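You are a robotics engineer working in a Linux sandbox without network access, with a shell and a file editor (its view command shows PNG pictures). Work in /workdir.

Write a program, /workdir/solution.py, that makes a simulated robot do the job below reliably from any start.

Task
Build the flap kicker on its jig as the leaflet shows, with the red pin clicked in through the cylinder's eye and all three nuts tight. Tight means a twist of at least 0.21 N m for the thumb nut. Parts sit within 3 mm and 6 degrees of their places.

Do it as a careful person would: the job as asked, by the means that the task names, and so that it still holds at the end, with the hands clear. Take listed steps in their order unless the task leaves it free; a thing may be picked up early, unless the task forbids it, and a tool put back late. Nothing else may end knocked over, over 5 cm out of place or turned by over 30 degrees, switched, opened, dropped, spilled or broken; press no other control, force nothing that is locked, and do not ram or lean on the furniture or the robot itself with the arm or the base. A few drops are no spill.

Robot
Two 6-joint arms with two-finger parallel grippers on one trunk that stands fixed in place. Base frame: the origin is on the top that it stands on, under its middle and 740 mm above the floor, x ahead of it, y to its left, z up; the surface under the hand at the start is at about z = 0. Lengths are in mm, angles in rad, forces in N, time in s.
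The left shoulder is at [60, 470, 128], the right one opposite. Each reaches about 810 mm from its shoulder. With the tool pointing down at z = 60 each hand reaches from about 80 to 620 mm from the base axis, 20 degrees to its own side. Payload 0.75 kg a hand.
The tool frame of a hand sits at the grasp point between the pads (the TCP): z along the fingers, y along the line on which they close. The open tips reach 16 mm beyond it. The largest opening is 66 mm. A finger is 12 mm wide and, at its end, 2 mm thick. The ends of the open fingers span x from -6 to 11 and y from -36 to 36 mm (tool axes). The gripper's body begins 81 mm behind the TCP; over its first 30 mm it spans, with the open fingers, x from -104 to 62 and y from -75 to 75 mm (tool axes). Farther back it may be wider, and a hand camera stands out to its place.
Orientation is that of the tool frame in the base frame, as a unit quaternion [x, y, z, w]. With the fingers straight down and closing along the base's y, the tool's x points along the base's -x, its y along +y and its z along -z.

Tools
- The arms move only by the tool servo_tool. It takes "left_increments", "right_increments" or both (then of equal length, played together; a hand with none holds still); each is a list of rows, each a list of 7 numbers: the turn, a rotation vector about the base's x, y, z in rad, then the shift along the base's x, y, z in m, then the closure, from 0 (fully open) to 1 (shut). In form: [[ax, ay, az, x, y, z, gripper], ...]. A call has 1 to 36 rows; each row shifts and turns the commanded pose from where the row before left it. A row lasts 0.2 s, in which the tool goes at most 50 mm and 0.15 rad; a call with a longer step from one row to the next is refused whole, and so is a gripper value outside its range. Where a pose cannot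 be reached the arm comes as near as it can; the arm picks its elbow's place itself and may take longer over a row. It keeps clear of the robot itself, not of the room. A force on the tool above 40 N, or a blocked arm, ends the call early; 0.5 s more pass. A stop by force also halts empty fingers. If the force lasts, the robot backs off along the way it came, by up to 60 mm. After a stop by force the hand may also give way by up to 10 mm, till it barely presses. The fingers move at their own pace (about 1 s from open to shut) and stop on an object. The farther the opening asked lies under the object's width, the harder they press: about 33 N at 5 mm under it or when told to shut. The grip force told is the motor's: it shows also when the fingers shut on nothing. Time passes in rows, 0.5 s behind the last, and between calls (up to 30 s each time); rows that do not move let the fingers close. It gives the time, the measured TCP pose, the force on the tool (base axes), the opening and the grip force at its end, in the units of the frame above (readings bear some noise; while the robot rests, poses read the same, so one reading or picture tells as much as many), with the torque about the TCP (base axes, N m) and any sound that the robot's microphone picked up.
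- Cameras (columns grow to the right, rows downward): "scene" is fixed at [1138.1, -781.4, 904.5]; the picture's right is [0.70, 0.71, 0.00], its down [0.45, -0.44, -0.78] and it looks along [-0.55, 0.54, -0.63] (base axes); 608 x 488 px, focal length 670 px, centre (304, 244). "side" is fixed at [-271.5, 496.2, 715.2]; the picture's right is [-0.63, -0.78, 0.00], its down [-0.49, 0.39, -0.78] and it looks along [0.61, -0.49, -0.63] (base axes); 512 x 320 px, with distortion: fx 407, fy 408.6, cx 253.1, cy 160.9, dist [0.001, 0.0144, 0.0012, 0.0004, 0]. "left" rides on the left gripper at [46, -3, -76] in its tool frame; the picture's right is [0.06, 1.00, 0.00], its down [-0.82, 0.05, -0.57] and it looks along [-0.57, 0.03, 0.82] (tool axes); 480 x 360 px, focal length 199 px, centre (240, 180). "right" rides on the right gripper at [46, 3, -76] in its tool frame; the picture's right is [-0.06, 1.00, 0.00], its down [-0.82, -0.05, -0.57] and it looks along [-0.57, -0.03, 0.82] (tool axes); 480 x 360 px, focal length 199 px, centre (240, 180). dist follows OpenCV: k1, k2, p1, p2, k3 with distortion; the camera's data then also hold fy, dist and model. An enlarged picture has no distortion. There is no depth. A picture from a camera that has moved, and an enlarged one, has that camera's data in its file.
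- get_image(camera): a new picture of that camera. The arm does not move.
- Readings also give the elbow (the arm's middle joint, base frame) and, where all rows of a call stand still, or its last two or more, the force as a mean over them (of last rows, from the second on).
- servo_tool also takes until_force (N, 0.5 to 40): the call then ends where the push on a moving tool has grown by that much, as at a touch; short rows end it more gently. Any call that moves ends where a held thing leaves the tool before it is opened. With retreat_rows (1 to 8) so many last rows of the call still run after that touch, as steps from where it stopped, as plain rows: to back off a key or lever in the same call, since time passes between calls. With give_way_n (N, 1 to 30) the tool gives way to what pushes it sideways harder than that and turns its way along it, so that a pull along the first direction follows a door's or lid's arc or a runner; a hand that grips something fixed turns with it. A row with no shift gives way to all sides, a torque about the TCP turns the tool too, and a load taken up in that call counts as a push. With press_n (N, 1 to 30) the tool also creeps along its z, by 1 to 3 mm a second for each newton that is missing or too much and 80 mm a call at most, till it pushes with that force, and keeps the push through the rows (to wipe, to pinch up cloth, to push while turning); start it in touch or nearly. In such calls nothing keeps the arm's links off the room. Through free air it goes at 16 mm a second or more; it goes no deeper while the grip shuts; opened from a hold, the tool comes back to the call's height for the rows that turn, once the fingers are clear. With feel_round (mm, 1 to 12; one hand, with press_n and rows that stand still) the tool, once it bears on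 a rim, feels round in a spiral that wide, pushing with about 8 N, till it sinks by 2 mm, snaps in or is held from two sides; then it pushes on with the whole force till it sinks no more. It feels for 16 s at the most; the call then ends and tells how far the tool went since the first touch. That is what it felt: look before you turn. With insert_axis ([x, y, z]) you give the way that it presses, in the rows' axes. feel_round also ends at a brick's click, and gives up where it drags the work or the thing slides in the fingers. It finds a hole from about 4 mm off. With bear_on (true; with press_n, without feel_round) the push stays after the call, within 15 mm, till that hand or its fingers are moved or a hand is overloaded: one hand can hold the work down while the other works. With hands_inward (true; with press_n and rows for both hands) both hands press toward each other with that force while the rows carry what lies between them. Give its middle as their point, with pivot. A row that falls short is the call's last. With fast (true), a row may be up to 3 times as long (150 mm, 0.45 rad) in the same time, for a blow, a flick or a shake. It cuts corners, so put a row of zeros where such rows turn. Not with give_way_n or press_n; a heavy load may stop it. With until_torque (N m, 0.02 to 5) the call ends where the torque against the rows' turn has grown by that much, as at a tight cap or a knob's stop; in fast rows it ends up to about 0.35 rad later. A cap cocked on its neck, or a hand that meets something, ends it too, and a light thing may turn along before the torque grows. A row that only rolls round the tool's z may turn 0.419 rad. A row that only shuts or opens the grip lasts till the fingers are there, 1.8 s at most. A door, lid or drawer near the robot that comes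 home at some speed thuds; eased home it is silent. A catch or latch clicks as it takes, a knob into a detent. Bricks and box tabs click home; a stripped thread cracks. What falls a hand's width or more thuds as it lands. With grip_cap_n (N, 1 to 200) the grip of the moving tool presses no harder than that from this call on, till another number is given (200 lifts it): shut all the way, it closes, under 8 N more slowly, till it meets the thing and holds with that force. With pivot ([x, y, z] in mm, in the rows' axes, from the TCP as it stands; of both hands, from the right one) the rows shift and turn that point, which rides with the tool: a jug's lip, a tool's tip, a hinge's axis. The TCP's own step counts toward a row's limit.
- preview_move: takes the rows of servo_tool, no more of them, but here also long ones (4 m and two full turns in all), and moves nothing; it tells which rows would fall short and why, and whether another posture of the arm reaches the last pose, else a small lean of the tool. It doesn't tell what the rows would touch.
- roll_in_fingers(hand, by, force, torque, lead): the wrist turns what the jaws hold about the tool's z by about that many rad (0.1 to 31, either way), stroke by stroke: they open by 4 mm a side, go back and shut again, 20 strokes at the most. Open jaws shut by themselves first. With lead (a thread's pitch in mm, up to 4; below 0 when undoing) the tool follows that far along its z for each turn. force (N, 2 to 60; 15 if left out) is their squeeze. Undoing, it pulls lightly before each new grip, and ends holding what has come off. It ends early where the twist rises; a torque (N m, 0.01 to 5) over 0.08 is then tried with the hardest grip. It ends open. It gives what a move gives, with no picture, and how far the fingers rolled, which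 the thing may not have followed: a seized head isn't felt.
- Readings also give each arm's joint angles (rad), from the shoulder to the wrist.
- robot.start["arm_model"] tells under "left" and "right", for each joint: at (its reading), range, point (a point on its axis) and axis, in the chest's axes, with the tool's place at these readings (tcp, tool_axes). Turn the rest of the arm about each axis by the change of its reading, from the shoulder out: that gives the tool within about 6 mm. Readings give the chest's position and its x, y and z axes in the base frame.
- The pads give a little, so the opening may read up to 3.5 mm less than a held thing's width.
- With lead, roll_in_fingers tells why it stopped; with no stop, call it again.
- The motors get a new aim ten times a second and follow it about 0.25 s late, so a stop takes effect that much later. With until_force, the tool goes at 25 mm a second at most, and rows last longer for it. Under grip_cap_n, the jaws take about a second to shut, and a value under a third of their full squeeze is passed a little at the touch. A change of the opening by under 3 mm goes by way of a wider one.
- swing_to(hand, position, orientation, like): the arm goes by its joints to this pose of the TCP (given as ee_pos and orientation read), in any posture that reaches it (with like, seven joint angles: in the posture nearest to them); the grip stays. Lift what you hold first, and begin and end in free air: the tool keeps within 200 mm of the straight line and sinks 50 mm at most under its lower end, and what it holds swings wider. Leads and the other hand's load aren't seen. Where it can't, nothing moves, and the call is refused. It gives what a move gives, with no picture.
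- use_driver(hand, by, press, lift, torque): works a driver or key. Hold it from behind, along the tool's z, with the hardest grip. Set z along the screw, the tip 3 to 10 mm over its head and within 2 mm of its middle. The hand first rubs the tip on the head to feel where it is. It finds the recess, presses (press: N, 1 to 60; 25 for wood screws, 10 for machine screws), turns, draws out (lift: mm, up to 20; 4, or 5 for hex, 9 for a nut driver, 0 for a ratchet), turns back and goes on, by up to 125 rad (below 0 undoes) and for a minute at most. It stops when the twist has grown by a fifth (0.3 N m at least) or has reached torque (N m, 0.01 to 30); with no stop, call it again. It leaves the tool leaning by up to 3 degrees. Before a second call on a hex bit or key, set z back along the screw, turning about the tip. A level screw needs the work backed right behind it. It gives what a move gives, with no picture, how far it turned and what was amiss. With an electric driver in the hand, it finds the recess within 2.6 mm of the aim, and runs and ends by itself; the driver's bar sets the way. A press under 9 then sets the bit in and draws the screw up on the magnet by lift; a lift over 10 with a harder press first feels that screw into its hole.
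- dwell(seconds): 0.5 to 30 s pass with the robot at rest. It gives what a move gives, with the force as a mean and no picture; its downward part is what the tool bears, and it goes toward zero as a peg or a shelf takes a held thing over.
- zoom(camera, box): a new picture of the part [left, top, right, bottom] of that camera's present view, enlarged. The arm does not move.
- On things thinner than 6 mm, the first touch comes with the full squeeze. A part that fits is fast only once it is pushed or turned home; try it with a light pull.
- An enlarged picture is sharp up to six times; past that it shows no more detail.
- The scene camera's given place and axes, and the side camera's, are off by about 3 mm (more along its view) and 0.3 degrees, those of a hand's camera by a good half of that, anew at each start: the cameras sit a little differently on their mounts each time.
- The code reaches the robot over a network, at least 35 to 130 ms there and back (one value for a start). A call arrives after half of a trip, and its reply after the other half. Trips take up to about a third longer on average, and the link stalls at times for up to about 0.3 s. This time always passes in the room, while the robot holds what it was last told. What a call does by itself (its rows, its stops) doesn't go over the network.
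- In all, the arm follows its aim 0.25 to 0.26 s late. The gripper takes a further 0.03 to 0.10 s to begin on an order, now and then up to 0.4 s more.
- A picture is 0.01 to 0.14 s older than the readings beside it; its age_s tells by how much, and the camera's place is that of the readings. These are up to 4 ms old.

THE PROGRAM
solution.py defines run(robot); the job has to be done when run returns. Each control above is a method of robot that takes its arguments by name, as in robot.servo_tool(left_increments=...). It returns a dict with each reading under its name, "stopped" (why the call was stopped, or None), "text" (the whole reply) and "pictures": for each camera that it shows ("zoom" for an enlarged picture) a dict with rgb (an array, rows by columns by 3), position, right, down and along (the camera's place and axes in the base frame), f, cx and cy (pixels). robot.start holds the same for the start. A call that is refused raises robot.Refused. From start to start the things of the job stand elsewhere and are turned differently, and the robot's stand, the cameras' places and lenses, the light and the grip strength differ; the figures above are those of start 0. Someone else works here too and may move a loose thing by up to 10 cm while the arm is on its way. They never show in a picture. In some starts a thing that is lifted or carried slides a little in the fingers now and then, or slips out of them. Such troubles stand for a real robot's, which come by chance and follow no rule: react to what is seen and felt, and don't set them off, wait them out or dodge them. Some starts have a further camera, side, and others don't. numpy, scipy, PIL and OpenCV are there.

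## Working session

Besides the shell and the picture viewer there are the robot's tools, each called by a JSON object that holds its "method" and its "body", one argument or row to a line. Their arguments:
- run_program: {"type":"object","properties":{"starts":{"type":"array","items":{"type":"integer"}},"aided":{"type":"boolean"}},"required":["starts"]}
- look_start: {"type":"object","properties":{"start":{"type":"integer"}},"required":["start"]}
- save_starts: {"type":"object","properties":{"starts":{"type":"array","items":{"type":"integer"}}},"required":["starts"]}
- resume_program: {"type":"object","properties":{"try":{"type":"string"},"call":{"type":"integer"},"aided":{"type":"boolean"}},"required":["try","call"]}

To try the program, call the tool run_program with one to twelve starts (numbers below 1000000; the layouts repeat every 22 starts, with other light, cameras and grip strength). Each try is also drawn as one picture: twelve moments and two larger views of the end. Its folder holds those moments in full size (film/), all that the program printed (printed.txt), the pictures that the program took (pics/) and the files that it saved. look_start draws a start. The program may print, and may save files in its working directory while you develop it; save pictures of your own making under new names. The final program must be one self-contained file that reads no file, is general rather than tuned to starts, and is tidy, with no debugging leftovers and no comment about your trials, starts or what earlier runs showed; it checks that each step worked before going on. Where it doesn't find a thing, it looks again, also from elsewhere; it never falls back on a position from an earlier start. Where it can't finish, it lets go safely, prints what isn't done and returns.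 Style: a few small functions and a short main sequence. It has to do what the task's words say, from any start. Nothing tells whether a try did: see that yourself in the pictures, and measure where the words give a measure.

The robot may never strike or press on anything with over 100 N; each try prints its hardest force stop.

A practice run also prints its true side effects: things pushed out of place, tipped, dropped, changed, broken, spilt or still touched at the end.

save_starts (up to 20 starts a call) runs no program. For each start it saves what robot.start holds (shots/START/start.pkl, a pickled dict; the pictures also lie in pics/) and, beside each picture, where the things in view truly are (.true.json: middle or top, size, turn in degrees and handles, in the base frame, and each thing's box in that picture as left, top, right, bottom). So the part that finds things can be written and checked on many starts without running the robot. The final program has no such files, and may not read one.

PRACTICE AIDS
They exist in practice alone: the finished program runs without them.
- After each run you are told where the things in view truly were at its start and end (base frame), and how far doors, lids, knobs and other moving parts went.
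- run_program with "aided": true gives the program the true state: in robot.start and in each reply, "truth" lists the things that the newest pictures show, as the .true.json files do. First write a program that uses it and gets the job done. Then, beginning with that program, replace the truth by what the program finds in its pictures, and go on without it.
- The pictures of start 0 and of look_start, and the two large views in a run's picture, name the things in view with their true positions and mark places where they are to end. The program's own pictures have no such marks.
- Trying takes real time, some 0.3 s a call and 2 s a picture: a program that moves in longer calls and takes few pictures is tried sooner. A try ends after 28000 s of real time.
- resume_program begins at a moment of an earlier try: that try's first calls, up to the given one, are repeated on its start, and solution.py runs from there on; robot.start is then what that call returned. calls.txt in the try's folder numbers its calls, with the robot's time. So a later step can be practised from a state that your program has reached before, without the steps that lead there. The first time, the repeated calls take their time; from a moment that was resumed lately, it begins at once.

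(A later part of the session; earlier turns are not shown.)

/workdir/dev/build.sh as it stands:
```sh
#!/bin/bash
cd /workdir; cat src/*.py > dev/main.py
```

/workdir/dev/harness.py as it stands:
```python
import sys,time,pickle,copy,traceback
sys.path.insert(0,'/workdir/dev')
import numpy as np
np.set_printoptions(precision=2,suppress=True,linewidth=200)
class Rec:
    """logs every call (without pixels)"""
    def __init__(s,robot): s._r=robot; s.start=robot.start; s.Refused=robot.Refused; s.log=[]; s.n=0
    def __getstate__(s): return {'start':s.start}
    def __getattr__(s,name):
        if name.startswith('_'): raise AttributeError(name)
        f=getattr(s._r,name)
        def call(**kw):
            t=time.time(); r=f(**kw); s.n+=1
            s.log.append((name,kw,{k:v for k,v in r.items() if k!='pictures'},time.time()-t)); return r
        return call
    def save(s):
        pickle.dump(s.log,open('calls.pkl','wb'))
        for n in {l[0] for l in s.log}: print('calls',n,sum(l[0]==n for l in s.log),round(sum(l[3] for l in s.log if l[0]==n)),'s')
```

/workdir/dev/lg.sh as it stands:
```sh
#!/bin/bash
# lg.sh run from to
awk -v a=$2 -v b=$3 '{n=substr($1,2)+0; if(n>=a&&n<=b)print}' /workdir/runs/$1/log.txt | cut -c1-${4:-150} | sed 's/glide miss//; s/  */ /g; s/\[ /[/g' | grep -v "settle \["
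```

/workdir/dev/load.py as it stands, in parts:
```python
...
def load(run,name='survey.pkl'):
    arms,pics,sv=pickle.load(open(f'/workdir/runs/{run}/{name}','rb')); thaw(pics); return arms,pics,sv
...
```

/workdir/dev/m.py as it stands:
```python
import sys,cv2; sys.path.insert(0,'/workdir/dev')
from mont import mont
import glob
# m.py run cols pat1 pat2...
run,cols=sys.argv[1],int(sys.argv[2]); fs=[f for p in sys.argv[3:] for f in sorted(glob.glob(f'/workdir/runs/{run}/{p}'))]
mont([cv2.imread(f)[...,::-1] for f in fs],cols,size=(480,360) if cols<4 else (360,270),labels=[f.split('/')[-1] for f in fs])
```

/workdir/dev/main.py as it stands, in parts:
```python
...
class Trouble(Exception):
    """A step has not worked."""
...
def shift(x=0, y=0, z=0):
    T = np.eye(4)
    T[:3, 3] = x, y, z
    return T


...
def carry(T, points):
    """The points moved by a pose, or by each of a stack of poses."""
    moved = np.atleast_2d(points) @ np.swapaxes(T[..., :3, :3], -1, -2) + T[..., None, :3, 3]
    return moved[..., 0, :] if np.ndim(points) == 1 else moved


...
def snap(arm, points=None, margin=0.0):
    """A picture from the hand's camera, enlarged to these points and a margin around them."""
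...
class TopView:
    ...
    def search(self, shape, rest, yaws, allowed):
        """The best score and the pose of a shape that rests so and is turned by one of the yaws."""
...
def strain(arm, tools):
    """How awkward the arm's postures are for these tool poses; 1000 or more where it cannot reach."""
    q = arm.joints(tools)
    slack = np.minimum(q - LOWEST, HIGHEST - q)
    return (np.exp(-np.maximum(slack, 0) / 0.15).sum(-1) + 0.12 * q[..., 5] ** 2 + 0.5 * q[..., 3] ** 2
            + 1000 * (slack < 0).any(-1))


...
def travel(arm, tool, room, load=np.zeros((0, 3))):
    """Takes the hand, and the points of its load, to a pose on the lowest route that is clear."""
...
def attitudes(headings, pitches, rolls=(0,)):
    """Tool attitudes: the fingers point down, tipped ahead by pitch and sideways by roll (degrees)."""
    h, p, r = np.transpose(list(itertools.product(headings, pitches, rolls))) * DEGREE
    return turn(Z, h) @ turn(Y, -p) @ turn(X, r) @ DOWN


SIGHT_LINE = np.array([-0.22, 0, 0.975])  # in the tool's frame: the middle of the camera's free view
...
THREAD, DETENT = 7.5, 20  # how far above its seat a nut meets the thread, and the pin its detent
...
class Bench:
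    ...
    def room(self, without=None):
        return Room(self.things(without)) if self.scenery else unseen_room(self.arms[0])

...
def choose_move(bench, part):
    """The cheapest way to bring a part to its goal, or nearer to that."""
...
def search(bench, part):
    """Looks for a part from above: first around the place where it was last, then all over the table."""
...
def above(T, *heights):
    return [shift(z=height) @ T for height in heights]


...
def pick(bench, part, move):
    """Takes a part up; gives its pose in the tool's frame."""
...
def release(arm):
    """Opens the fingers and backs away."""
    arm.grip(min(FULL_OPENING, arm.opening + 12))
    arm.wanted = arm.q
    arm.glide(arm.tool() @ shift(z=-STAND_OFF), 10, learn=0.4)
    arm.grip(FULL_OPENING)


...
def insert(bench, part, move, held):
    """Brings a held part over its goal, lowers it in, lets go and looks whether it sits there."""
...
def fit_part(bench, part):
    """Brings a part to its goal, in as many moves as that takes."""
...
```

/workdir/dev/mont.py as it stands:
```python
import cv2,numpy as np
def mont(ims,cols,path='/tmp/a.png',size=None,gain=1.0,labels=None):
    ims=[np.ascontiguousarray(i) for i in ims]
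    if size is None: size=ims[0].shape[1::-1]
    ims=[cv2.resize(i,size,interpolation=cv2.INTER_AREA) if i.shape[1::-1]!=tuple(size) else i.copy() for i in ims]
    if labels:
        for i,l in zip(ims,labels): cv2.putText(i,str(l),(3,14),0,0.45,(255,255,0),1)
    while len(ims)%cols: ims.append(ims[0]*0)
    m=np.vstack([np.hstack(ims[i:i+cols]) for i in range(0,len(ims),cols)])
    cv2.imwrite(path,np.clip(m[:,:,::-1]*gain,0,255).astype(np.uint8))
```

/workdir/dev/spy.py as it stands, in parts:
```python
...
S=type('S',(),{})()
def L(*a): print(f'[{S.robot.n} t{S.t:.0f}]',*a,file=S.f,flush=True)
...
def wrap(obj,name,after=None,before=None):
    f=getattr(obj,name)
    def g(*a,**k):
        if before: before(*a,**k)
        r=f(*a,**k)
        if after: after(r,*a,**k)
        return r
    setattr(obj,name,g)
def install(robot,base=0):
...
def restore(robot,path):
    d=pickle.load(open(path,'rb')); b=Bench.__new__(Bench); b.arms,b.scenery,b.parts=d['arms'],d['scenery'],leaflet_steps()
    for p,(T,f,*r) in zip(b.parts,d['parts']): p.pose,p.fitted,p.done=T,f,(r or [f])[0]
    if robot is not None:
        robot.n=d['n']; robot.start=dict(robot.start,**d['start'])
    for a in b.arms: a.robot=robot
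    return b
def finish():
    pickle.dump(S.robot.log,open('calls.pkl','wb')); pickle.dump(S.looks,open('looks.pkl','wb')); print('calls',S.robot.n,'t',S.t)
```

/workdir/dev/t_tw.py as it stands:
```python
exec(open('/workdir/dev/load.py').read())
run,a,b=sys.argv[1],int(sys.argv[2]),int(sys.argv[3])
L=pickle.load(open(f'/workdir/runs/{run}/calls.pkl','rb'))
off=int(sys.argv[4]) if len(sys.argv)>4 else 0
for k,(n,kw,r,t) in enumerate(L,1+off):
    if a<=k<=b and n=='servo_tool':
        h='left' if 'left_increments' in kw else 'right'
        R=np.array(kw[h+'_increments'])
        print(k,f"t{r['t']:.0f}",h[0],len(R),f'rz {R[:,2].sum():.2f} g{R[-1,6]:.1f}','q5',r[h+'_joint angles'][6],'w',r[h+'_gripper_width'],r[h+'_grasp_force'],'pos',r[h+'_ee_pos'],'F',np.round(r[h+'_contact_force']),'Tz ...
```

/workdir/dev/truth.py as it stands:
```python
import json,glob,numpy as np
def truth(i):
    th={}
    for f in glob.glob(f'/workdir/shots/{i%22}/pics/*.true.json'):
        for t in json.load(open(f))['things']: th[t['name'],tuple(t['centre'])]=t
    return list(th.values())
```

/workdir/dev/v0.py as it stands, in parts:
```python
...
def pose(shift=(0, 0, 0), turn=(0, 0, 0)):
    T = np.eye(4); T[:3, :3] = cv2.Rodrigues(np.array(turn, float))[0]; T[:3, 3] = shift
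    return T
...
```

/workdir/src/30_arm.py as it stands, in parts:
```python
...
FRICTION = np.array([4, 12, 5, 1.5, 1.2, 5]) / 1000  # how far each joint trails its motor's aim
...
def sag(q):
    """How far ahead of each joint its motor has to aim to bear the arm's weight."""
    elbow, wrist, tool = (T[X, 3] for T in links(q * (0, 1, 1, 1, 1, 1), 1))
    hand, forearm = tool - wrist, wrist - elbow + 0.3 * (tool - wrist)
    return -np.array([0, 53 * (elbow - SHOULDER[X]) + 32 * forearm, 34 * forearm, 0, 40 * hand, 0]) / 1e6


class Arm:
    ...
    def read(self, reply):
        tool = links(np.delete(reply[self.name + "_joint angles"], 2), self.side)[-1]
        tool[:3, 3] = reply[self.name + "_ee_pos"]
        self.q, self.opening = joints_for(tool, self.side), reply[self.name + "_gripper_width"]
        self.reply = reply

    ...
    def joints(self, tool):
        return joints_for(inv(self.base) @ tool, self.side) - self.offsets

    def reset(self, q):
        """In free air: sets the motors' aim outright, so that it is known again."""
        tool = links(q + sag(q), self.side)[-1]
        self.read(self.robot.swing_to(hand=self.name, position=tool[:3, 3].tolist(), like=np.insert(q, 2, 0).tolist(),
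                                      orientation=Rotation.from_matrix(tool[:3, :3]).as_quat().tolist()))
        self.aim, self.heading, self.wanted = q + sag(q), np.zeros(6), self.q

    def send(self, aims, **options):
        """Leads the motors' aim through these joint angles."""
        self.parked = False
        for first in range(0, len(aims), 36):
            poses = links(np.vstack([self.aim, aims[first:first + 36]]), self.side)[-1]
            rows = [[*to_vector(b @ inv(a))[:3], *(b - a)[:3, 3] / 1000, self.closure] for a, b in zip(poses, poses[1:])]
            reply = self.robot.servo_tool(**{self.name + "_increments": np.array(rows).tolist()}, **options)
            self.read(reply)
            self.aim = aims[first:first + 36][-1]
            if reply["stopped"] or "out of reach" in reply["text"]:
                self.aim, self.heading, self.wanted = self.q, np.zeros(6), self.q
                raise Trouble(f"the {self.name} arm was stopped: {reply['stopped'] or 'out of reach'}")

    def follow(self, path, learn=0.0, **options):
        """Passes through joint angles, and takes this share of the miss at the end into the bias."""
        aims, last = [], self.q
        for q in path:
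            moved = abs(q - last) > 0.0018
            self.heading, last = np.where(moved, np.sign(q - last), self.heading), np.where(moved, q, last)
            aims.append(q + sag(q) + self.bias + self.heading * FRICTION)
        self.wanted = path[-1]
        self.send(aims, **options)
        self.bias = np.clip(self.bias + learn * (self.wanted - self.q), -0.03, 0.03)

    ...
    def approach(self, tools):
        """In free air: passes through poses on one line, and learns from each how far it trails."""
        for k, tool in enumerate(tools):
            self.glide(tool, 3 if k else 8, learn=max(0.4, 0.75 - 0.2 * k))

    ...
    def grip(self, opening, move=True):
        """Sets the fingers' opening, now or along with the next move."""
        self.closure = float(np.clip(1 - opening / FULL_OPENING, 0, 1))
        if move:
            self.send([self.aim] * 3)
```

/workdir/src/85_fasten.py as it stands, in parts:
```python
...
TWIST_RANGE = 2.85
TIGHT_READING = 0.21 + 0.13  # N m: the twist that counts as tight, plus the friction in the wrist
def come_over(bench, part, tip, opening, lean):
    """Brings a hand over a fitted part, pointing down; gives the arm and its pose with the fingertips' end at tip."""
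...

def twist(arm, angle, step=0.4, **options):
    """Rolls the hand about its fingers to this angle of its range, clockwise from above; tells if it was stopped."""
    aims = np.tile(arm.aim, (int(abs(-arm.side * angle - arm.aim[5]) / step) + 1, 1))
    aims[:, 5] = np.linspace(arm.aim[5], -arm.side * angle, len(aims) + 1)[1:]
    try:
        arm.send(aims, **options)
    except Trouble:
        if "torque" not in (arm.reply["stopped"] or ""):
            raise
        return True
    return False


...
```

```bash
cd /workdir; python - <<'E'
import re
p='src/30_arm.py'; s=open(p).read()
s=s.replace("""                self.aim, self.heading, self.wanted = self.q, np.zeros(6), self.q
                raise""","""                self.aim, self.heading, self.wanted = self.slack(self.q), np.zeros(6), self.q
                raise""")
s=s.replace("""    def reset(self, q):
""","""    def slack(self, q):
        \"\"\"The aim at which the motors just bear the arm's weight in this posture.\"\"\"
        return q + sag(q) + self.bias

    def reset(self, q):
""")
s=s.replace("aims.append(q + sag(q) + self.bias + self.heading * FRICTION)","aims.append(self.slack(q) + self.heading * FRICTION)")
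open(p,'w').write(s)
p='src/85_fasten.py'; s=open(p).read()
a=s.index('def twist(')
s=s[:a]+'''def twist(arm, angle, **options):
    """Rolls the hand about its fingers to this angle of its range, clockwise from above; tells if it was stopped."""
    aims = np.tile(arm.aim, (int(abs(-arm.side * angle - arm.aim[5]) / 0.4) + 1, 1))
    aims[:, 5] = np.linspace(arm.aim[5], -arm.side * angle, len(aims) + 1)[1:]
    try:
        arm.send(aims, **options)
    except Trouble:
        if "torque" not in (arm.reply["stopped"] or ""):
            raise
        return True
    return False


def grip_nut(arm, tool, angle, push=0):
    """Rolls the open fingers back to this angle, and shuts them on the nut with the hand at this pose."""
    arm.grip(40)
    twist(arm, angle)
    arm.follow([np.r_[arm.joints(tool)[:5], -arm.side * angle]], learn=0.3)
    arm.grip(0)
    if not 24 < arm.opening < 32:
        raise Trouble("the fingers did not close on the nut")
    arm.send([arm.slack(arm.joints(shift(z=-push) @ arm.tool()))])


def spin_nut(bench, part, home):
    """Runs a nut down its thread in strokes of the wrist until it meets resistance."""
    arm, tool = come_over(bench, part, home @ shift(z=4), 40, (0,))
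    height = part.pose[Z, 3] - home[Z, 3]
    arm.approach(above(tool, height + 22, height + 9, height))
    for stroke in range(11):
        grip_nut(arm, shift(z=max(0, height - 1.1 * stroke)) @ tool, -TWIST_RANGE, 3 if stroke < 2 else 0.5)
        if twist(arm, TWIST_RANGE, until_torque=0.2):
            break
    release(arm)
    arm.reset(arm.q)


def wrench_nut(bench, part, home):
    """Turns a seated nut on in small steps; gives the highest twist that was read."""
    arm, tool = come_over(bench, part, home @ shift(z=4), 40, (0,))
    arm.approach(above(tool, 22, 9, 0))
    start = np.clip(-arm.side * arm.q[5], -TWIST_RANGE, 0.5)
    grip_nut(arm, tool, start)
    grasp, readings = arm.tool(), []
    for angle in start + np.arange(0.15, 2.3, 0.15):
        twist(arm, angle)
        readings.append(arm.reply[arm.name + "_ft_torque"][Z])
        if readings[-1] > 0.45 or norm((arm.tool() - grasp)[:2, 3]) > 3:
            break
    release(arm)
    return max(readings)


def tighten(bench, part):
    home = shift(z=-THREAD) @ part.goal
    for _ in range(3):
        spin_nut(bench, part, home)
        part.pose = home
        if wrench_nut(bench, part, home) > TIGHT_READING:
            return True
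    raise Trouble("the nut does not come tight")


'''
open(p,'w').write(s)
E
dev/build.sh; grep -n "CHECKPOINT" runs/020_start2/log.txt | tail -3; dev/lg.sh 020_start2 300 335 | head -50
```

```text
172:[222 t408] CHECKPOINT 7
212:[264 t486] CHECKPOINT 8
261:[341 t629] CHECKPOINT 9
[301 t548] grip 0 -> 27.7 22.3
[302 t548] tighten [-0. -1. 0.9] z 89.2 F [1. -2. 4.]
[304 t554] grip 40 -> 40.6 0.0
[307 t560] grip 0 -> 27.8 22.7
[309 t566] grip 40 -> 39.6 0.0
[312 t571] grip 0 -> 27.6 22.6
[314 t576] grip 40 -> 39.3 0.1
[317 t582] grip 0 -> 27.8 23.8
[319 t588] grip 40 -> 39.8 0.0
[322 t594] grip 0 -> 28.3 22.6
[324 t600] grip 40 -> 40.0 0.1
[327 t606] grip 0 -> 28.3 23.4
[328 t611] reply {'stopped': 'stopped in row 14 (left hand): the torque grew by the amount asked; the commanded pose is now the measured one', 'stoppe
[328 t611] TROUBLE the left arm was stopped: stopped in row 14 (left hand): the torque grew by the amount asked; the commanded pose is now the measure
[329 t612] grip 40 -> 40.3 0.0
[332 t617] grip 0 -> 28.2 23.0
```

```bash
cd /workdir; cat > solution.py <<'E'
import sys; sys.path.insert(0,'/workdir/dev')
from spy import *
def run(robot):
    robot=install(robot)
    try:
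        bench=restore(robot,'/workdir/runs/020_start2/ck8.pkl')
        part=bench.parts[8]
        def show(r,arm,*a,**k):
            rep=arm.reply
            t=robot.get_image(camera=arm.name)['truth']
            n=[x for x in t if x['name']=='thumb nut' and x['centre'][2]>50]
            if not hasattr(S,'once'): S.once=1; print(n)
            L('TW',sys._getframe(2).f_code.co_name,'q5 %.2f'%(-arm.side*arm.q[5]),'Tz',rep[arm.name+'_ft_torque'][2],'w',arm.opening,arm.tool()[:3,3].round(1),np.round(rep[arm.name+'_contact_force']),[(x['yaw'],x['centre'][2]) for x in n])
        wrap(main,'twist',show)
        fit_part(bench,part); home=shift(z=-THREAD)@part.goal
        spin_nut(bench,part,home); part.pose=home
        for k in range(3): print(wrench_nut(bench,part,home))
    except Exception: print(traceback.format_exc()[-400:])
    finish()
E
```

```text
(no output)
```

{"method": "resume_program", "body": {
  "try": "runs/020_start2",
  "call": 264,
  "aided": true
}}

```text
start 2: the program ran to its end; ended at 694 s after 154 calls; force stops 0; side effects: none; picture: runs/021_start2/film.png
truly, at the start (base frame, mm): spacer sleeve middle [382.0, -291.0, 13.0], turned 121.0 degrees; spacer sleeve middle [196.0, -478.0, 13.0], turned -4.0 degrees; pivot bush middle [450.0, -157.0, 20.0], turned 83.0 degrees; flap finger middle [194.0, -257.0, 13.0], turned -8.0 degrees; nose roller middle [210.0, -104.0, 12.0], turned 32.0 degrees; air cylinder middle [367.0, -416.0, 18.0], turned -111.0 degrees; cheek plate middle [276.0, 221.0, 22.0], turned 2.0 degrees; lock pin middle [310.0, 414.0, 7.0], turned 3.0 degrees; thumb nut middle [85.0, 70.0, 9.0], turned 142.0 degrees; thumb nut middle [497.0, 384.0, 9.0], turned -30.0 degrees; thumb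 nut middle [524.0, 295.0, 9.0], turned -15.0 degrees; plywood rest middle [276.0, 224.0, 9.0], turned -88.0 degrees; pin block middle [250.0, 335.0, 17.0], turned -90.0 degrees; leaflet middle [629.0, 7.0, 133.0], turned -87.0 degrees
truly, at the end (base frame, mm): spacer sleeve middle [288.0, 26.0, 43.0], turned 98.0 degrees; spacer sleeve middle [265.0, -78.0, 43.0], turned 62.0 degrees; pivot bush middle [307.0, 72.0, 43.0], turned 128.0 degrees; flap finger middle [256.0, -136.0, 43.0], turned -71.0 degrees; nose roller middle [301.0, -176.0, 42.0], turned 93.0 degrees; air cylinder middle [336.0, -56.0, 47.0], turned -28.0 degrees; cheek plate middle [282.0, -50.0, 60.0], turned -90.0 degrees; lock pin middle [268.0, -20.0, 50.0], turned 69.0 degrees; thumb nut middle [85.0, 70.0, 9.0], turned 142.0 degrees; thumb nut middle [287.0, 26.0, 72.0], turned -113.0 degrees; thumb nut middle [524.0, 295.0, 9.0], turned -15.0 degrees; plywood rest middle [276.0, 224.0, 9.0], turned -88.0 degrees; pin block middle [250.0, 335.0, 17.0], turned -90.0 degrees; leaflet middle [629.0, 7.0, 133.0], turned -87.0 degrees
[{'name': 'thumb nut', 'centre': [287.0, 26.0, 80.0], 'size': [29.0, 29.0, 17.0], 'yaw': -75.0, 'tilt': 0, 'foot_top_z': [71.0, 88.0]}]
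0.38
0.3
0.32
calls 418 t 693.5
```

```bash
cd /workdir; grep " TW " runs/021_start2/log.txt | cut -d' ' -f4- | sed 's/  */ /g'
```

```text
grip_nut q5 -2.85 Tz -0.08 w 39.5 [33.5 78.4 87.9] [-2. 3. 0.] [(-75.0, 80.0)]
spin_nut q5 2.83 Tz 0.11 w 28.1 [32.5 76.6 90.8] [-1. 2. -0.] [(-39.0, 79.0)]
grip_nut q5 -2.84 Tz -0.07 w 40.4 [33. 75.7 90.7] [ 2. -4. 1.] [(-40.0, 79.0)]
spin_nut q5 2.84 Tz 0.05 w 28.0 [32. 77. 88.] [ 3. -4. 2.] [(-4.0, 78.0)]
grip_nut q5 -2.84 Tz -0.02 w 39.8 [32.5 76.6 87.3] [ 2. -4. 1.] [(-4.0, 78.0)]
spin_nut q5 2.84 Tz 0.08 w 27.4 [32.2 76.9 86.8] [ 0. -3. 0.] [(32.0, 76.0)]
grip_nut q5 -2.84 Tz -0.06 w 40.2 [32.3 77.5 87.3] [ 1. -2. -1.] [(32.0, 76.0)]
spin_nut q5 2.83 Tz 0.11 w 27.7 [32.3 76.6 86.5] [-2. 2. -3.] [(65.0, 75.0)]
grip_nut q5 -2.84 Tz -0.04 w 39.6 [32.6 76.2 86.8] [ 1. -2. -0.] [(65.0, 75.0)]
spin_nut q5 2.84 Tz 0.07 w 27.4 [33. 76.1 86.9] [-2. 6. -5.] [(96.0, 74.0)]
grip_nut q5 -2.84 Tz -0.06 w 39.7 [33. 76.7 88. ] [-2. 4. -2.] [(96.0, 74.0)]
spin_nut q5 2.84 Tz 0.09 w 27.8 [33.5 75.7 86.9] [ 1. -1. -0.] [(128.0, 73.0)]
grip_nut q5 -2.85 Tz -0.08 w 39.7 [33.3 75.4 87.4] [-0. 1. -1.] [(128.0, 73.0)]
spin_nut q5 2.29 Tz -0.27 w 24.5 [42.5 74.2 84.9] [ 2. -2. 0.] [(-105.0, 72.0)]
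grip_nut q5 0.51 Tz -0.08 w 39.9 [33. 77. 82.9] [-1. 2. 1.] [(-105.0, 72.0)]
wrench_nut q5 0.63 Tz 0.35 w 27.9 [32.9 77.1 82.5] [-1. -0. -1.] [(-108.0, 72.0)]
wrench_nut q5 0.78 Tz 0.38 w 28.1 [33.3 78. 82.3] [0. 0. 1.] [(-110.0, 72.0)]
wrench_nut q5 0.94 Tz 0.18 w 27.5 [34.6 79.5 82.6] [-1. 5. -1.] [(-110.0, 72.0)]
grip_nut q5 0.51 Tz -0.06 w 39.3 [33.7 76.7 81.5] [ 1. -3. 2.] [(-110.0, 72.0)]
wrench_nut q5 0.64 Tz 0.3 w 27.6 [32.7 76. 83.7] [ 2. -5. 2.] [(-110.0, 72.0)]
wrench_nut q5 0.79 Tz 0.3 w 28.0 [33.1 77.4 83.7] [ 2. -2. 1.] [(-112.0, 72.0)]
wrench_nut q5 0.94 Tz 0.11 w 27.5 [34.3 79.3 83.6] [ 2. -2. -0.] [(-112.0, 72.0)]
wrench_nut q5 1.09 Tz 0.25 w 27.0 [35.8 80.8 83.6] [ 1. -2. 3.] [(-112.0, 72.0)]
grip_nut q5 0.51 Tz -0.07 w 39.8 [34.2 77.4 82.7] [ 0. -1. 2.] [(-112.0, 72.0)]
wrench_nut q5 0.64 Tz 0.25 w 27.6 [33. 76.9 82.5] [ 2. -6. 1.] [(-112.0, 72.0)]
wrench_nut q5 0.79 Tz 0.32 w 27.7 [33.1 77.8 82.6] [ 2. -4. 1.] [(-112.0, 72.0)]
wrench_nut q5 0.94 Tz 0.12 w 27.6 [34.3 79.1 82.2] [ 2. -6. 4.] [(-112.0, 72.0)]
wrench_nut q5 1.09 Tz 0.28 w 27.3 [35.9 80.5 82.2] [ 2. -3. 2.] [(-112.0, 72.0)]
```

```bash
cd /workdir
grep -ho "'heard': [^}]*" runs/020_*/log.txt | sort | uniq -c; ls runs/020_start3 | grep -v "^v0" ; ls runs/020_start3/film | head -20
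```

```text
      4 'heard': 'snap'
calls.pkl
calls.txt
ck0.pkl
ck1.pkl
ck10.pkl
ck2.pkl
ck3.pkl
ck4.pkl
ck5.pkl
ck6.pkl
ck7.pkl
ck8.pkl
ck9.pkl
film
film.png
log.txt
looks.pkl
pics
printed.txt
solution.py
00_0s.png
01_38s.png
02_71s.png
03_141s.png
04_181s.png
05_225s.png
06_280s.png
07_348s.png
08_429s.png
09_561s.png
10_696s.png
11_833s.png
```

```bash
cd /workdir; cat > solution.py <<'E'
import sys; sys.path.insert(0,'/workdir/dev')
from spy import *
def run(robot):
    robot=install(robot)
    try:
        bench=restore(robot,'/workdir/runs/020_start2/ck8.pkl')
        part=bench.parts[8]; move=choose_move(bench,part); arm=move.arm
        held=pick(bench,part,move)
        other=bench.arms[arm is bench.arms[0]]
        # hold the nut up, tool tilted, and look with the other hand
        P=carry(arm.base,(330,0,230)); s=arm.side
        T=shift(*P)@attitudes([-90*s],[35])[0]
        travel(arm,T,bench.room())
        out=[]
        for pitch in (60,):
            T2=attitudes([90*s],[pitch])[0]; T2[:3,3]=P-170*T2[:3,:3]@SIGHT_LINE-T2[:3,:3]@other.mount[:3,3]
            print(strain(other,T2))
            travel(other,T2,bench.room())
            p=snap(other,P[None],35); out.append((p.rgb,p.place,p.f,p.centre,arm.tool()@held))
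            cv2.imwrite(f'side{pitch}.png',p.rgb[...,::-1])
        for a in (0.5,1.2):
            twist(arm,a); p=snap(other,P[None],35); out.append((p.rgb,p.place,p.f,p.centre,arm.tool()@held))
        pickle.dump(out,open('side.pkl','wb'))
    except Exception: print(traceback.format_exc()[-400:])
    finish()
E
```

```text
(no output)
```

{"method": "resume_program", "body": {
  "try": "runs/020_start2",
  "call": 264
}}

```text
start 2: the program ran to its end; ended at 516 s after 16 calls; force stops 0; side effects: kick nut is still touched; picture: runs/022_start2/film.png
truly, at the start (base frame, mm): spacer sleeve middle [382.0, -291.0, 13.0], turned 121.0 degrees; spacer sleeve middle [196.0, -478.0, 13.0], turned -4.0 degrees; pivot bush middle [450.0, -157.0, 20.0], turned 83.0 degrees; flap finger middle [194.0, -257.0, 13.0], turned -8.0 degrees; nose roller middle [210.0, -104.0, 12.0], turned 32.0 degrees; air cylinder middle [367.0, -416.0, 18.0], turned -111.0 degrees; cheek plate middle [276.0, 221.0, 22.0], turned 2.0 degrees; lock pin middle [310.0, 414.0, 7.0], turned 3.0 degrees; thumb nut middle [85.0, 70.0, 9.0], turned 142.0 degrees; thumb nut middle [497.0, 384.0, 9.0], turned -30.0 degrees; thumb nut middle [524.0, 295.0, 9.0], turned -15.0 degrees; plywood rest middle [276.0, 224.0, 9.0], turned -88.0 degrees; pin block middle [250.0, 335.0, 17.0], turned -90.0 degrees; leaflet middle [629.0, 7.0, 133.0], turned -87.0 degrees
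truly, at the end (base frame, mm): pivot bush middle [307.0, 72.0, 43.0], turned 128.0 degrees; flap finger middle [256.0, -136.0, 43.0], turned -71.0 degrees; air cylinder middle [336.0, -56.0, 47.0], turned -28.0 degrees; cheek plate middle [282.0, -50.0, 60.0], turned -90.0 degrees; lock pin middle [268.0, -20.0, 50.0], turned 69.0 degrees; thumb nut middle [85.0, 70.0, 9.0], turned 142.0 degrees; thumb nut middle [330.0, -6.0, 217.0], turned -135.0 degrees; thumb nut middle [524.0, 295.0, 9.0], turned -15.0 degrees; plywood rest middle [276.0, 224.0, 9.0], turned -88.0 degrees; leaflet middle [629.0, 7.0, 133.0], turned -87.0 degrees; pin block middle [250.0, 335.0, 17.0], turned -90.0 degrees
0.7192680554200039
[ WARN:0@37.185] global loadsave.cpp:1063 imwrite_ Unsupported depth image for selected encoder is fallbacked to CV_8U.
calls 280 t 515.4
```

```bash
cd /workdir; cat > /tmp/s.py <<'E'
exec(open('/workdir/dev/load.py').read())
o=pickle.load(open('/workdir/runs/022_start2/side.pkl','rb'))
for rgb,place,f,c,T in o: print(carry(inv(T),place[:3,3]),f,c)
mont([cv2.resize(x[0][40:320,100:380],None,fx=2,fy=2,interpolation=cv2.INTER_CUBIC) for x in o],3,gain=1.3)
E
python /tmp/s.py
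```

```text
[166.04  -2.92 -33.58] 821.8 [219.3 484.1]
[160.56 -46.24 -33.35] 821.8 [219.3 484.1]
[153.46  62.27 -34.08] 821.8 [219.3 484.1]
```

View /tmp/a.png

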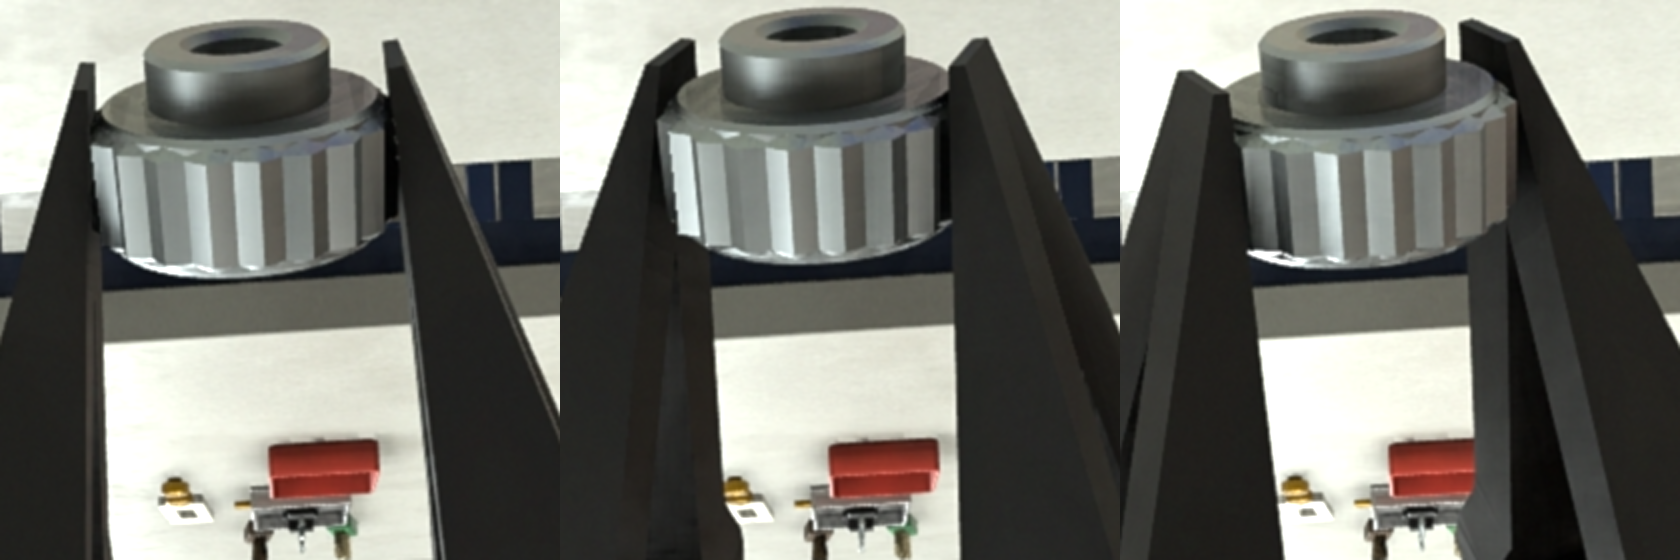

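```bash
cd /workdir; cat > dev/t_found.py <<'E'
import sys,re,glob,collections,numpy as np
D=collections.defaultdict(list)
for f in [f for a in sys.argv[1:] for f in glob.glob(f'/workdir/runs/{a}/log.txt')]:
    k=None
    for l in open(f):
        m=re.search(r'CHECKPOINT (\d+)',l)
        if m: k=int(m[1])
        m=re.search(r'\] (see_\w+) found ([\d.]+)',l)
        if m: D[m[1],['bush','sleeve','sleeve','roller','finger','cyl','plate','pin','nut','nut','nut'][k] if k is not None else '?'].append(float(m[2]))
for w in sorted({k[0] for k in D}):
    print(w,' | '.join(f"{k[1]} {' '.join(str(int(x*100)) for x in np.sort(v)[:3])} m{int(100*np.median(v))}" for k,v in D.items() if k[0]==w))
E
python dev/t_found.py '020_start[023]'; grep -h see_seated runs/020_start*/log.txt | sed 's/.*xyz//' | tr -d '[]' | awk '{printf "%s ",$3}'; echo; grep -h "see_held" runs/020_start*/log.txt | sed 's/.*found//; s/  */ /g' | awk 'NR%3==0'
```

```text
see_assembly bush 91 91 93 m91 | sleeve 78 85 88 m88 | roller 81 95 98 m95 | finger 86 92 94 m92 | cyl 64 80 80 m80 | plate 68 69 72 m72 | pin 72 74 80 m82 | nut 74 74 76 m80
see_held bush 91 94 99 m94 | sleeve 85 86 87 m87 | roller 86 88 90 m88 | finger 89 93 96 m93 | cyl 71 71 73 m73 | plate 65 68 69 m69 | pin 92 93 93 m93 | nut 83 83 84 m84
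see_loose bush 97 98 98 m98 | sleeve 70 71 74 m77 | roller 72 80 81 m80 | finger 24 33 33 m67 | cyl 60 62 63 m70 | plate 97 99 99 m99 | pin 81 85 91 m85 | nut 77 80 81 m84
see_seated bush 95 99 100 m99 | sleeve 89 91 95 m95 | roller 88 89 91 m89 | finger 90 91 94 m91 | cyl 57 59 64 m61 | plate 97 97 99 m97 | pin 79 85 86 m87 | nut 77 85 89 m91
0.08 0.69 1.73 0.49 -0.21 -3.32 0.1 -0.97 1.17 2.02 -1.54 -0.45 1.44 2.2 -0.27 0.69 2.55 -0.66 0.66 2.19 -1.2 0.09 0.28 -1.23 0.41 0.63 -0.74 -1.17 1.23 -1.19 -1.52 -1.74 -1.43 0.2 -0.73 0.99 -0.4 1.32 -0.57 -1.71 0.34 2.43 -2.18 1.08 -1.23 1.42 0.89 -1.75 
 0.87 rot [-0.16 0.62 0.02] xyz [-0.46 -0.2 -1.6 ]
 0.73 rot [-0.3 -1.62 0.04] xyz [ 1.65 -0.15 -2.38]
 0.69 rot [-0.16 1.82 -1.13] xyz [ 2.58 -0.04 0.88]
 0.93 rot [-0.32 -1.01 -0.53] xyz [ 0.62 -0.12 1.17]
 0.81 rot [0.08 1.68 0. ] xyz [-0.26 0.02 0.1 ]
 0.94 rot [0.25 0.63 0.11] xyz [ 0.69 0.04 -0.51]
 0.86 rot [ 0.13 0.51 -0.12] xyz [-0.02 0.13 0.42]
 0.85 rot [ 0.01 1.41 -0. ] xyz [ 0.34 -0.11 -0.22]
 0.96 rot [-0.2 -1.64 -0.07] xyz [-1.01 -0.13 0.3 ]
 0.92 rot [-0.08 -0.83 -0.18] xyz [ 0.68 0.14 -1.26]
 0.99 rot [-0.11 -0.14 0.03] xyz [-0.62 -0.4 -2.35]
 0.86 rot [ 0.23 0.88 -0.02] xyz [-0.6 0.34 -0.32]
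 0.68 rot [ 0.5 -1. 0.04] xyz [-0.32 -0.3 1.59]
 0.84 rot [-0.35 -2.53 0.03] xyz [-0.74 -0.31 -0.05]
```

```bash
cd /workdir; for r in runs/020_start*; do grep -B2 -h "  release glide" $r/log.txt | grep "lower" | sed 's/.*miss//; s/z .*F//' | tr -s ' ' | tr '\n' ';'; echo; done; dev/lg.sh 020_start0 147 170
```

```text
 [0. 0.8 3.7] [4. 7. 1.]; [-0.1 -0.4 3.2] [1. 2. 7.]; [0. 1. 2.9] [-0. 0. 9.]; [-0.5 -0.8 3.7] [-0. -2. 12.]; [-0.9 -0.2 3.7] [-3. -4. 12.]; [ 2.6 -1.5 4.7] [ 0. -2. 7.]; [ 2.4 -1.5 4.3] [2. 1. 5.]; [1. 0.7 4.8] [ 4. -7. 8.]; [0.8 0.5 3.1] [-1. 6. 4.]; [-0. -0.8 3.3] [ 3. -6. 9.];
 [-0.2 -0.1 3.2] [1. 6. 7.]; [0.2 0.1 3.5] [0. 1. 9.]; [0.2 0.5 2.6] [ 0. 0. 10.]; [-0.2 0.1 3.1] [-1. -1. 13.]; [-0.5 -0.3 3.4] [-2. -3. 16.]; [ 2. -1.7 3.6] [-0. -3. 5.]; [0.5 0.3 3.3] [ 2. -7. 8.]; [-0.6 -0.1 4.5] [-1. 0. 6.]; [-0.3 0.9 2.5] [2. 3. 8.];
 [0.3 0.9 4.5] [ 0. -1. 1.]; [-0.1 -0.3 3.9] [ 0. -0. 2.]; [-0.3 0.6 1.3] [-0. 1. 5.]; [0. 0.6 3. ] [-0. -0. 12.]; [ 0.4 -0. 2.5] [-1. 0. 5.]; [ 1.9 -0.8 3.7] [-4. -7. 0.]; [0. 0.1 3.9] [ 4. -8. -0.]; [ 0.8 -0.1 3.5] [-1. 2. 6.]; [0.1 0.2 4.2] [0. 1. 8.]; [-0.1 -0.3 3. ] [ 0. -1. 5.];
 [ 0.3 -0. 3.4] [-0. -0. 12.]; [-0.7 1.3 3.8] [2. 6. 4.]; [0.2 0.6 2.9] [1. 2. 5.]; [-0.6 -0.1 3.4] [ 1. -0. 9.]; [0. 0.1 4.7] [-1. -0. 11.]; [ 1.5 -1.1 3. ] [-3. -7. 5.]; [ 0.4 -0.7 4.4] [ 1. -1. 7.]; [ 0.2 -0.5 3.3] [0. 2. 9.]; [ 0.4 -0.7 1.4] [ 3. -3. 5.]; [ 0.7 -0.8 2.8] [ 2. -3. 7.]; [ 0.5 -0.5 1.9] [ 5. -10. 10.];
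[147 t262] see_seated found 0.88 rot [-0.12 0.57 0. ] xyz [-0.58 -0.38 0.49]
[147 t262] SEATED True
[147 t262] CHECKPOINT 4
[147 t262] MOVE flap finger right w 7.7 tilt 0 0 [-98. 41. 0.] [27. -76. 30.] True
[149 t266] see_loose found 0.91 rot [-0.01 -0.01 -0.12] xyz [-0.24 -1.14 0.62]
[150 t268] approach [-0.4 1.3 2.2] z 50.8 F [0. 2. 2.]
[151 t270] approach [-0.4 0.9 -0.3] z 33.3 F [-1. 1. 2.]
[152 t271] approach [-0.4 0.2 0.1] z 24.7 F [0. 2. 2.]
[153 t272] grip 0 -> 7.0 33.0
[154 t274] TROUBLE the flap finger slipped out
[155 t275] grip 12.0 -> 11.9 0.0
[160 t281] see_loose found 0.84 rot [-0.05 0.02 -1.49] xyz [-1.77 -2.11 -0.47]
[161 t281] see_loose found 0.64 rot [-0.03 0.01 -1.4 ] xyz [-1.89 -2.23 -0.2 ]
[161 t281] see_loose found 0.67 rot [1.01 -1.78 -0.09] xyz [0.63 0.55 -1.89]
[162 t281] see_loose found 0.33 rot [0.06 0.01 -3.5 ] xyz [0.51 -2. 0.02]
[162 t281] see_loose found 0.34 rot [0.63 2.08 0.4 ] xyz [0.24 0.55 -0.83]
[163 t281] see_loose found 0.24 rot [0.01 0. -2.42] xyz [-2.25 -2.27 -0. ]
[163 t281] see_loose found 0.33 rot [-0.62 -2.99 -1.26] xyz [0.08 -3.74 -0.33]
[163 t281] FIND (array([-103., 35., -0.]), array([0., -0., 1.]))
[163 t281] MOVE flap finger right w 7.7 tilt 5 5 [-103. 35. -0.] [27. -76. 30.] True
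[165 t298] see_loose found 0.90 rot [0. -0. -0.03] xyz [1.1 2.2 0.56]
[166 t300] approach [1.4 0.1 0.7] z 48.4 F [1. 1. 2.]
[167 t302] approach [-0.3 -1. 0.2] z 33.0 F [1. 1. 3.]
[168 t303] approach [-0.3 0.6 -0.7] z 23.1 F [0. 1. 2.]
[169 t304] grip 0 -> 6.9 32.9
```

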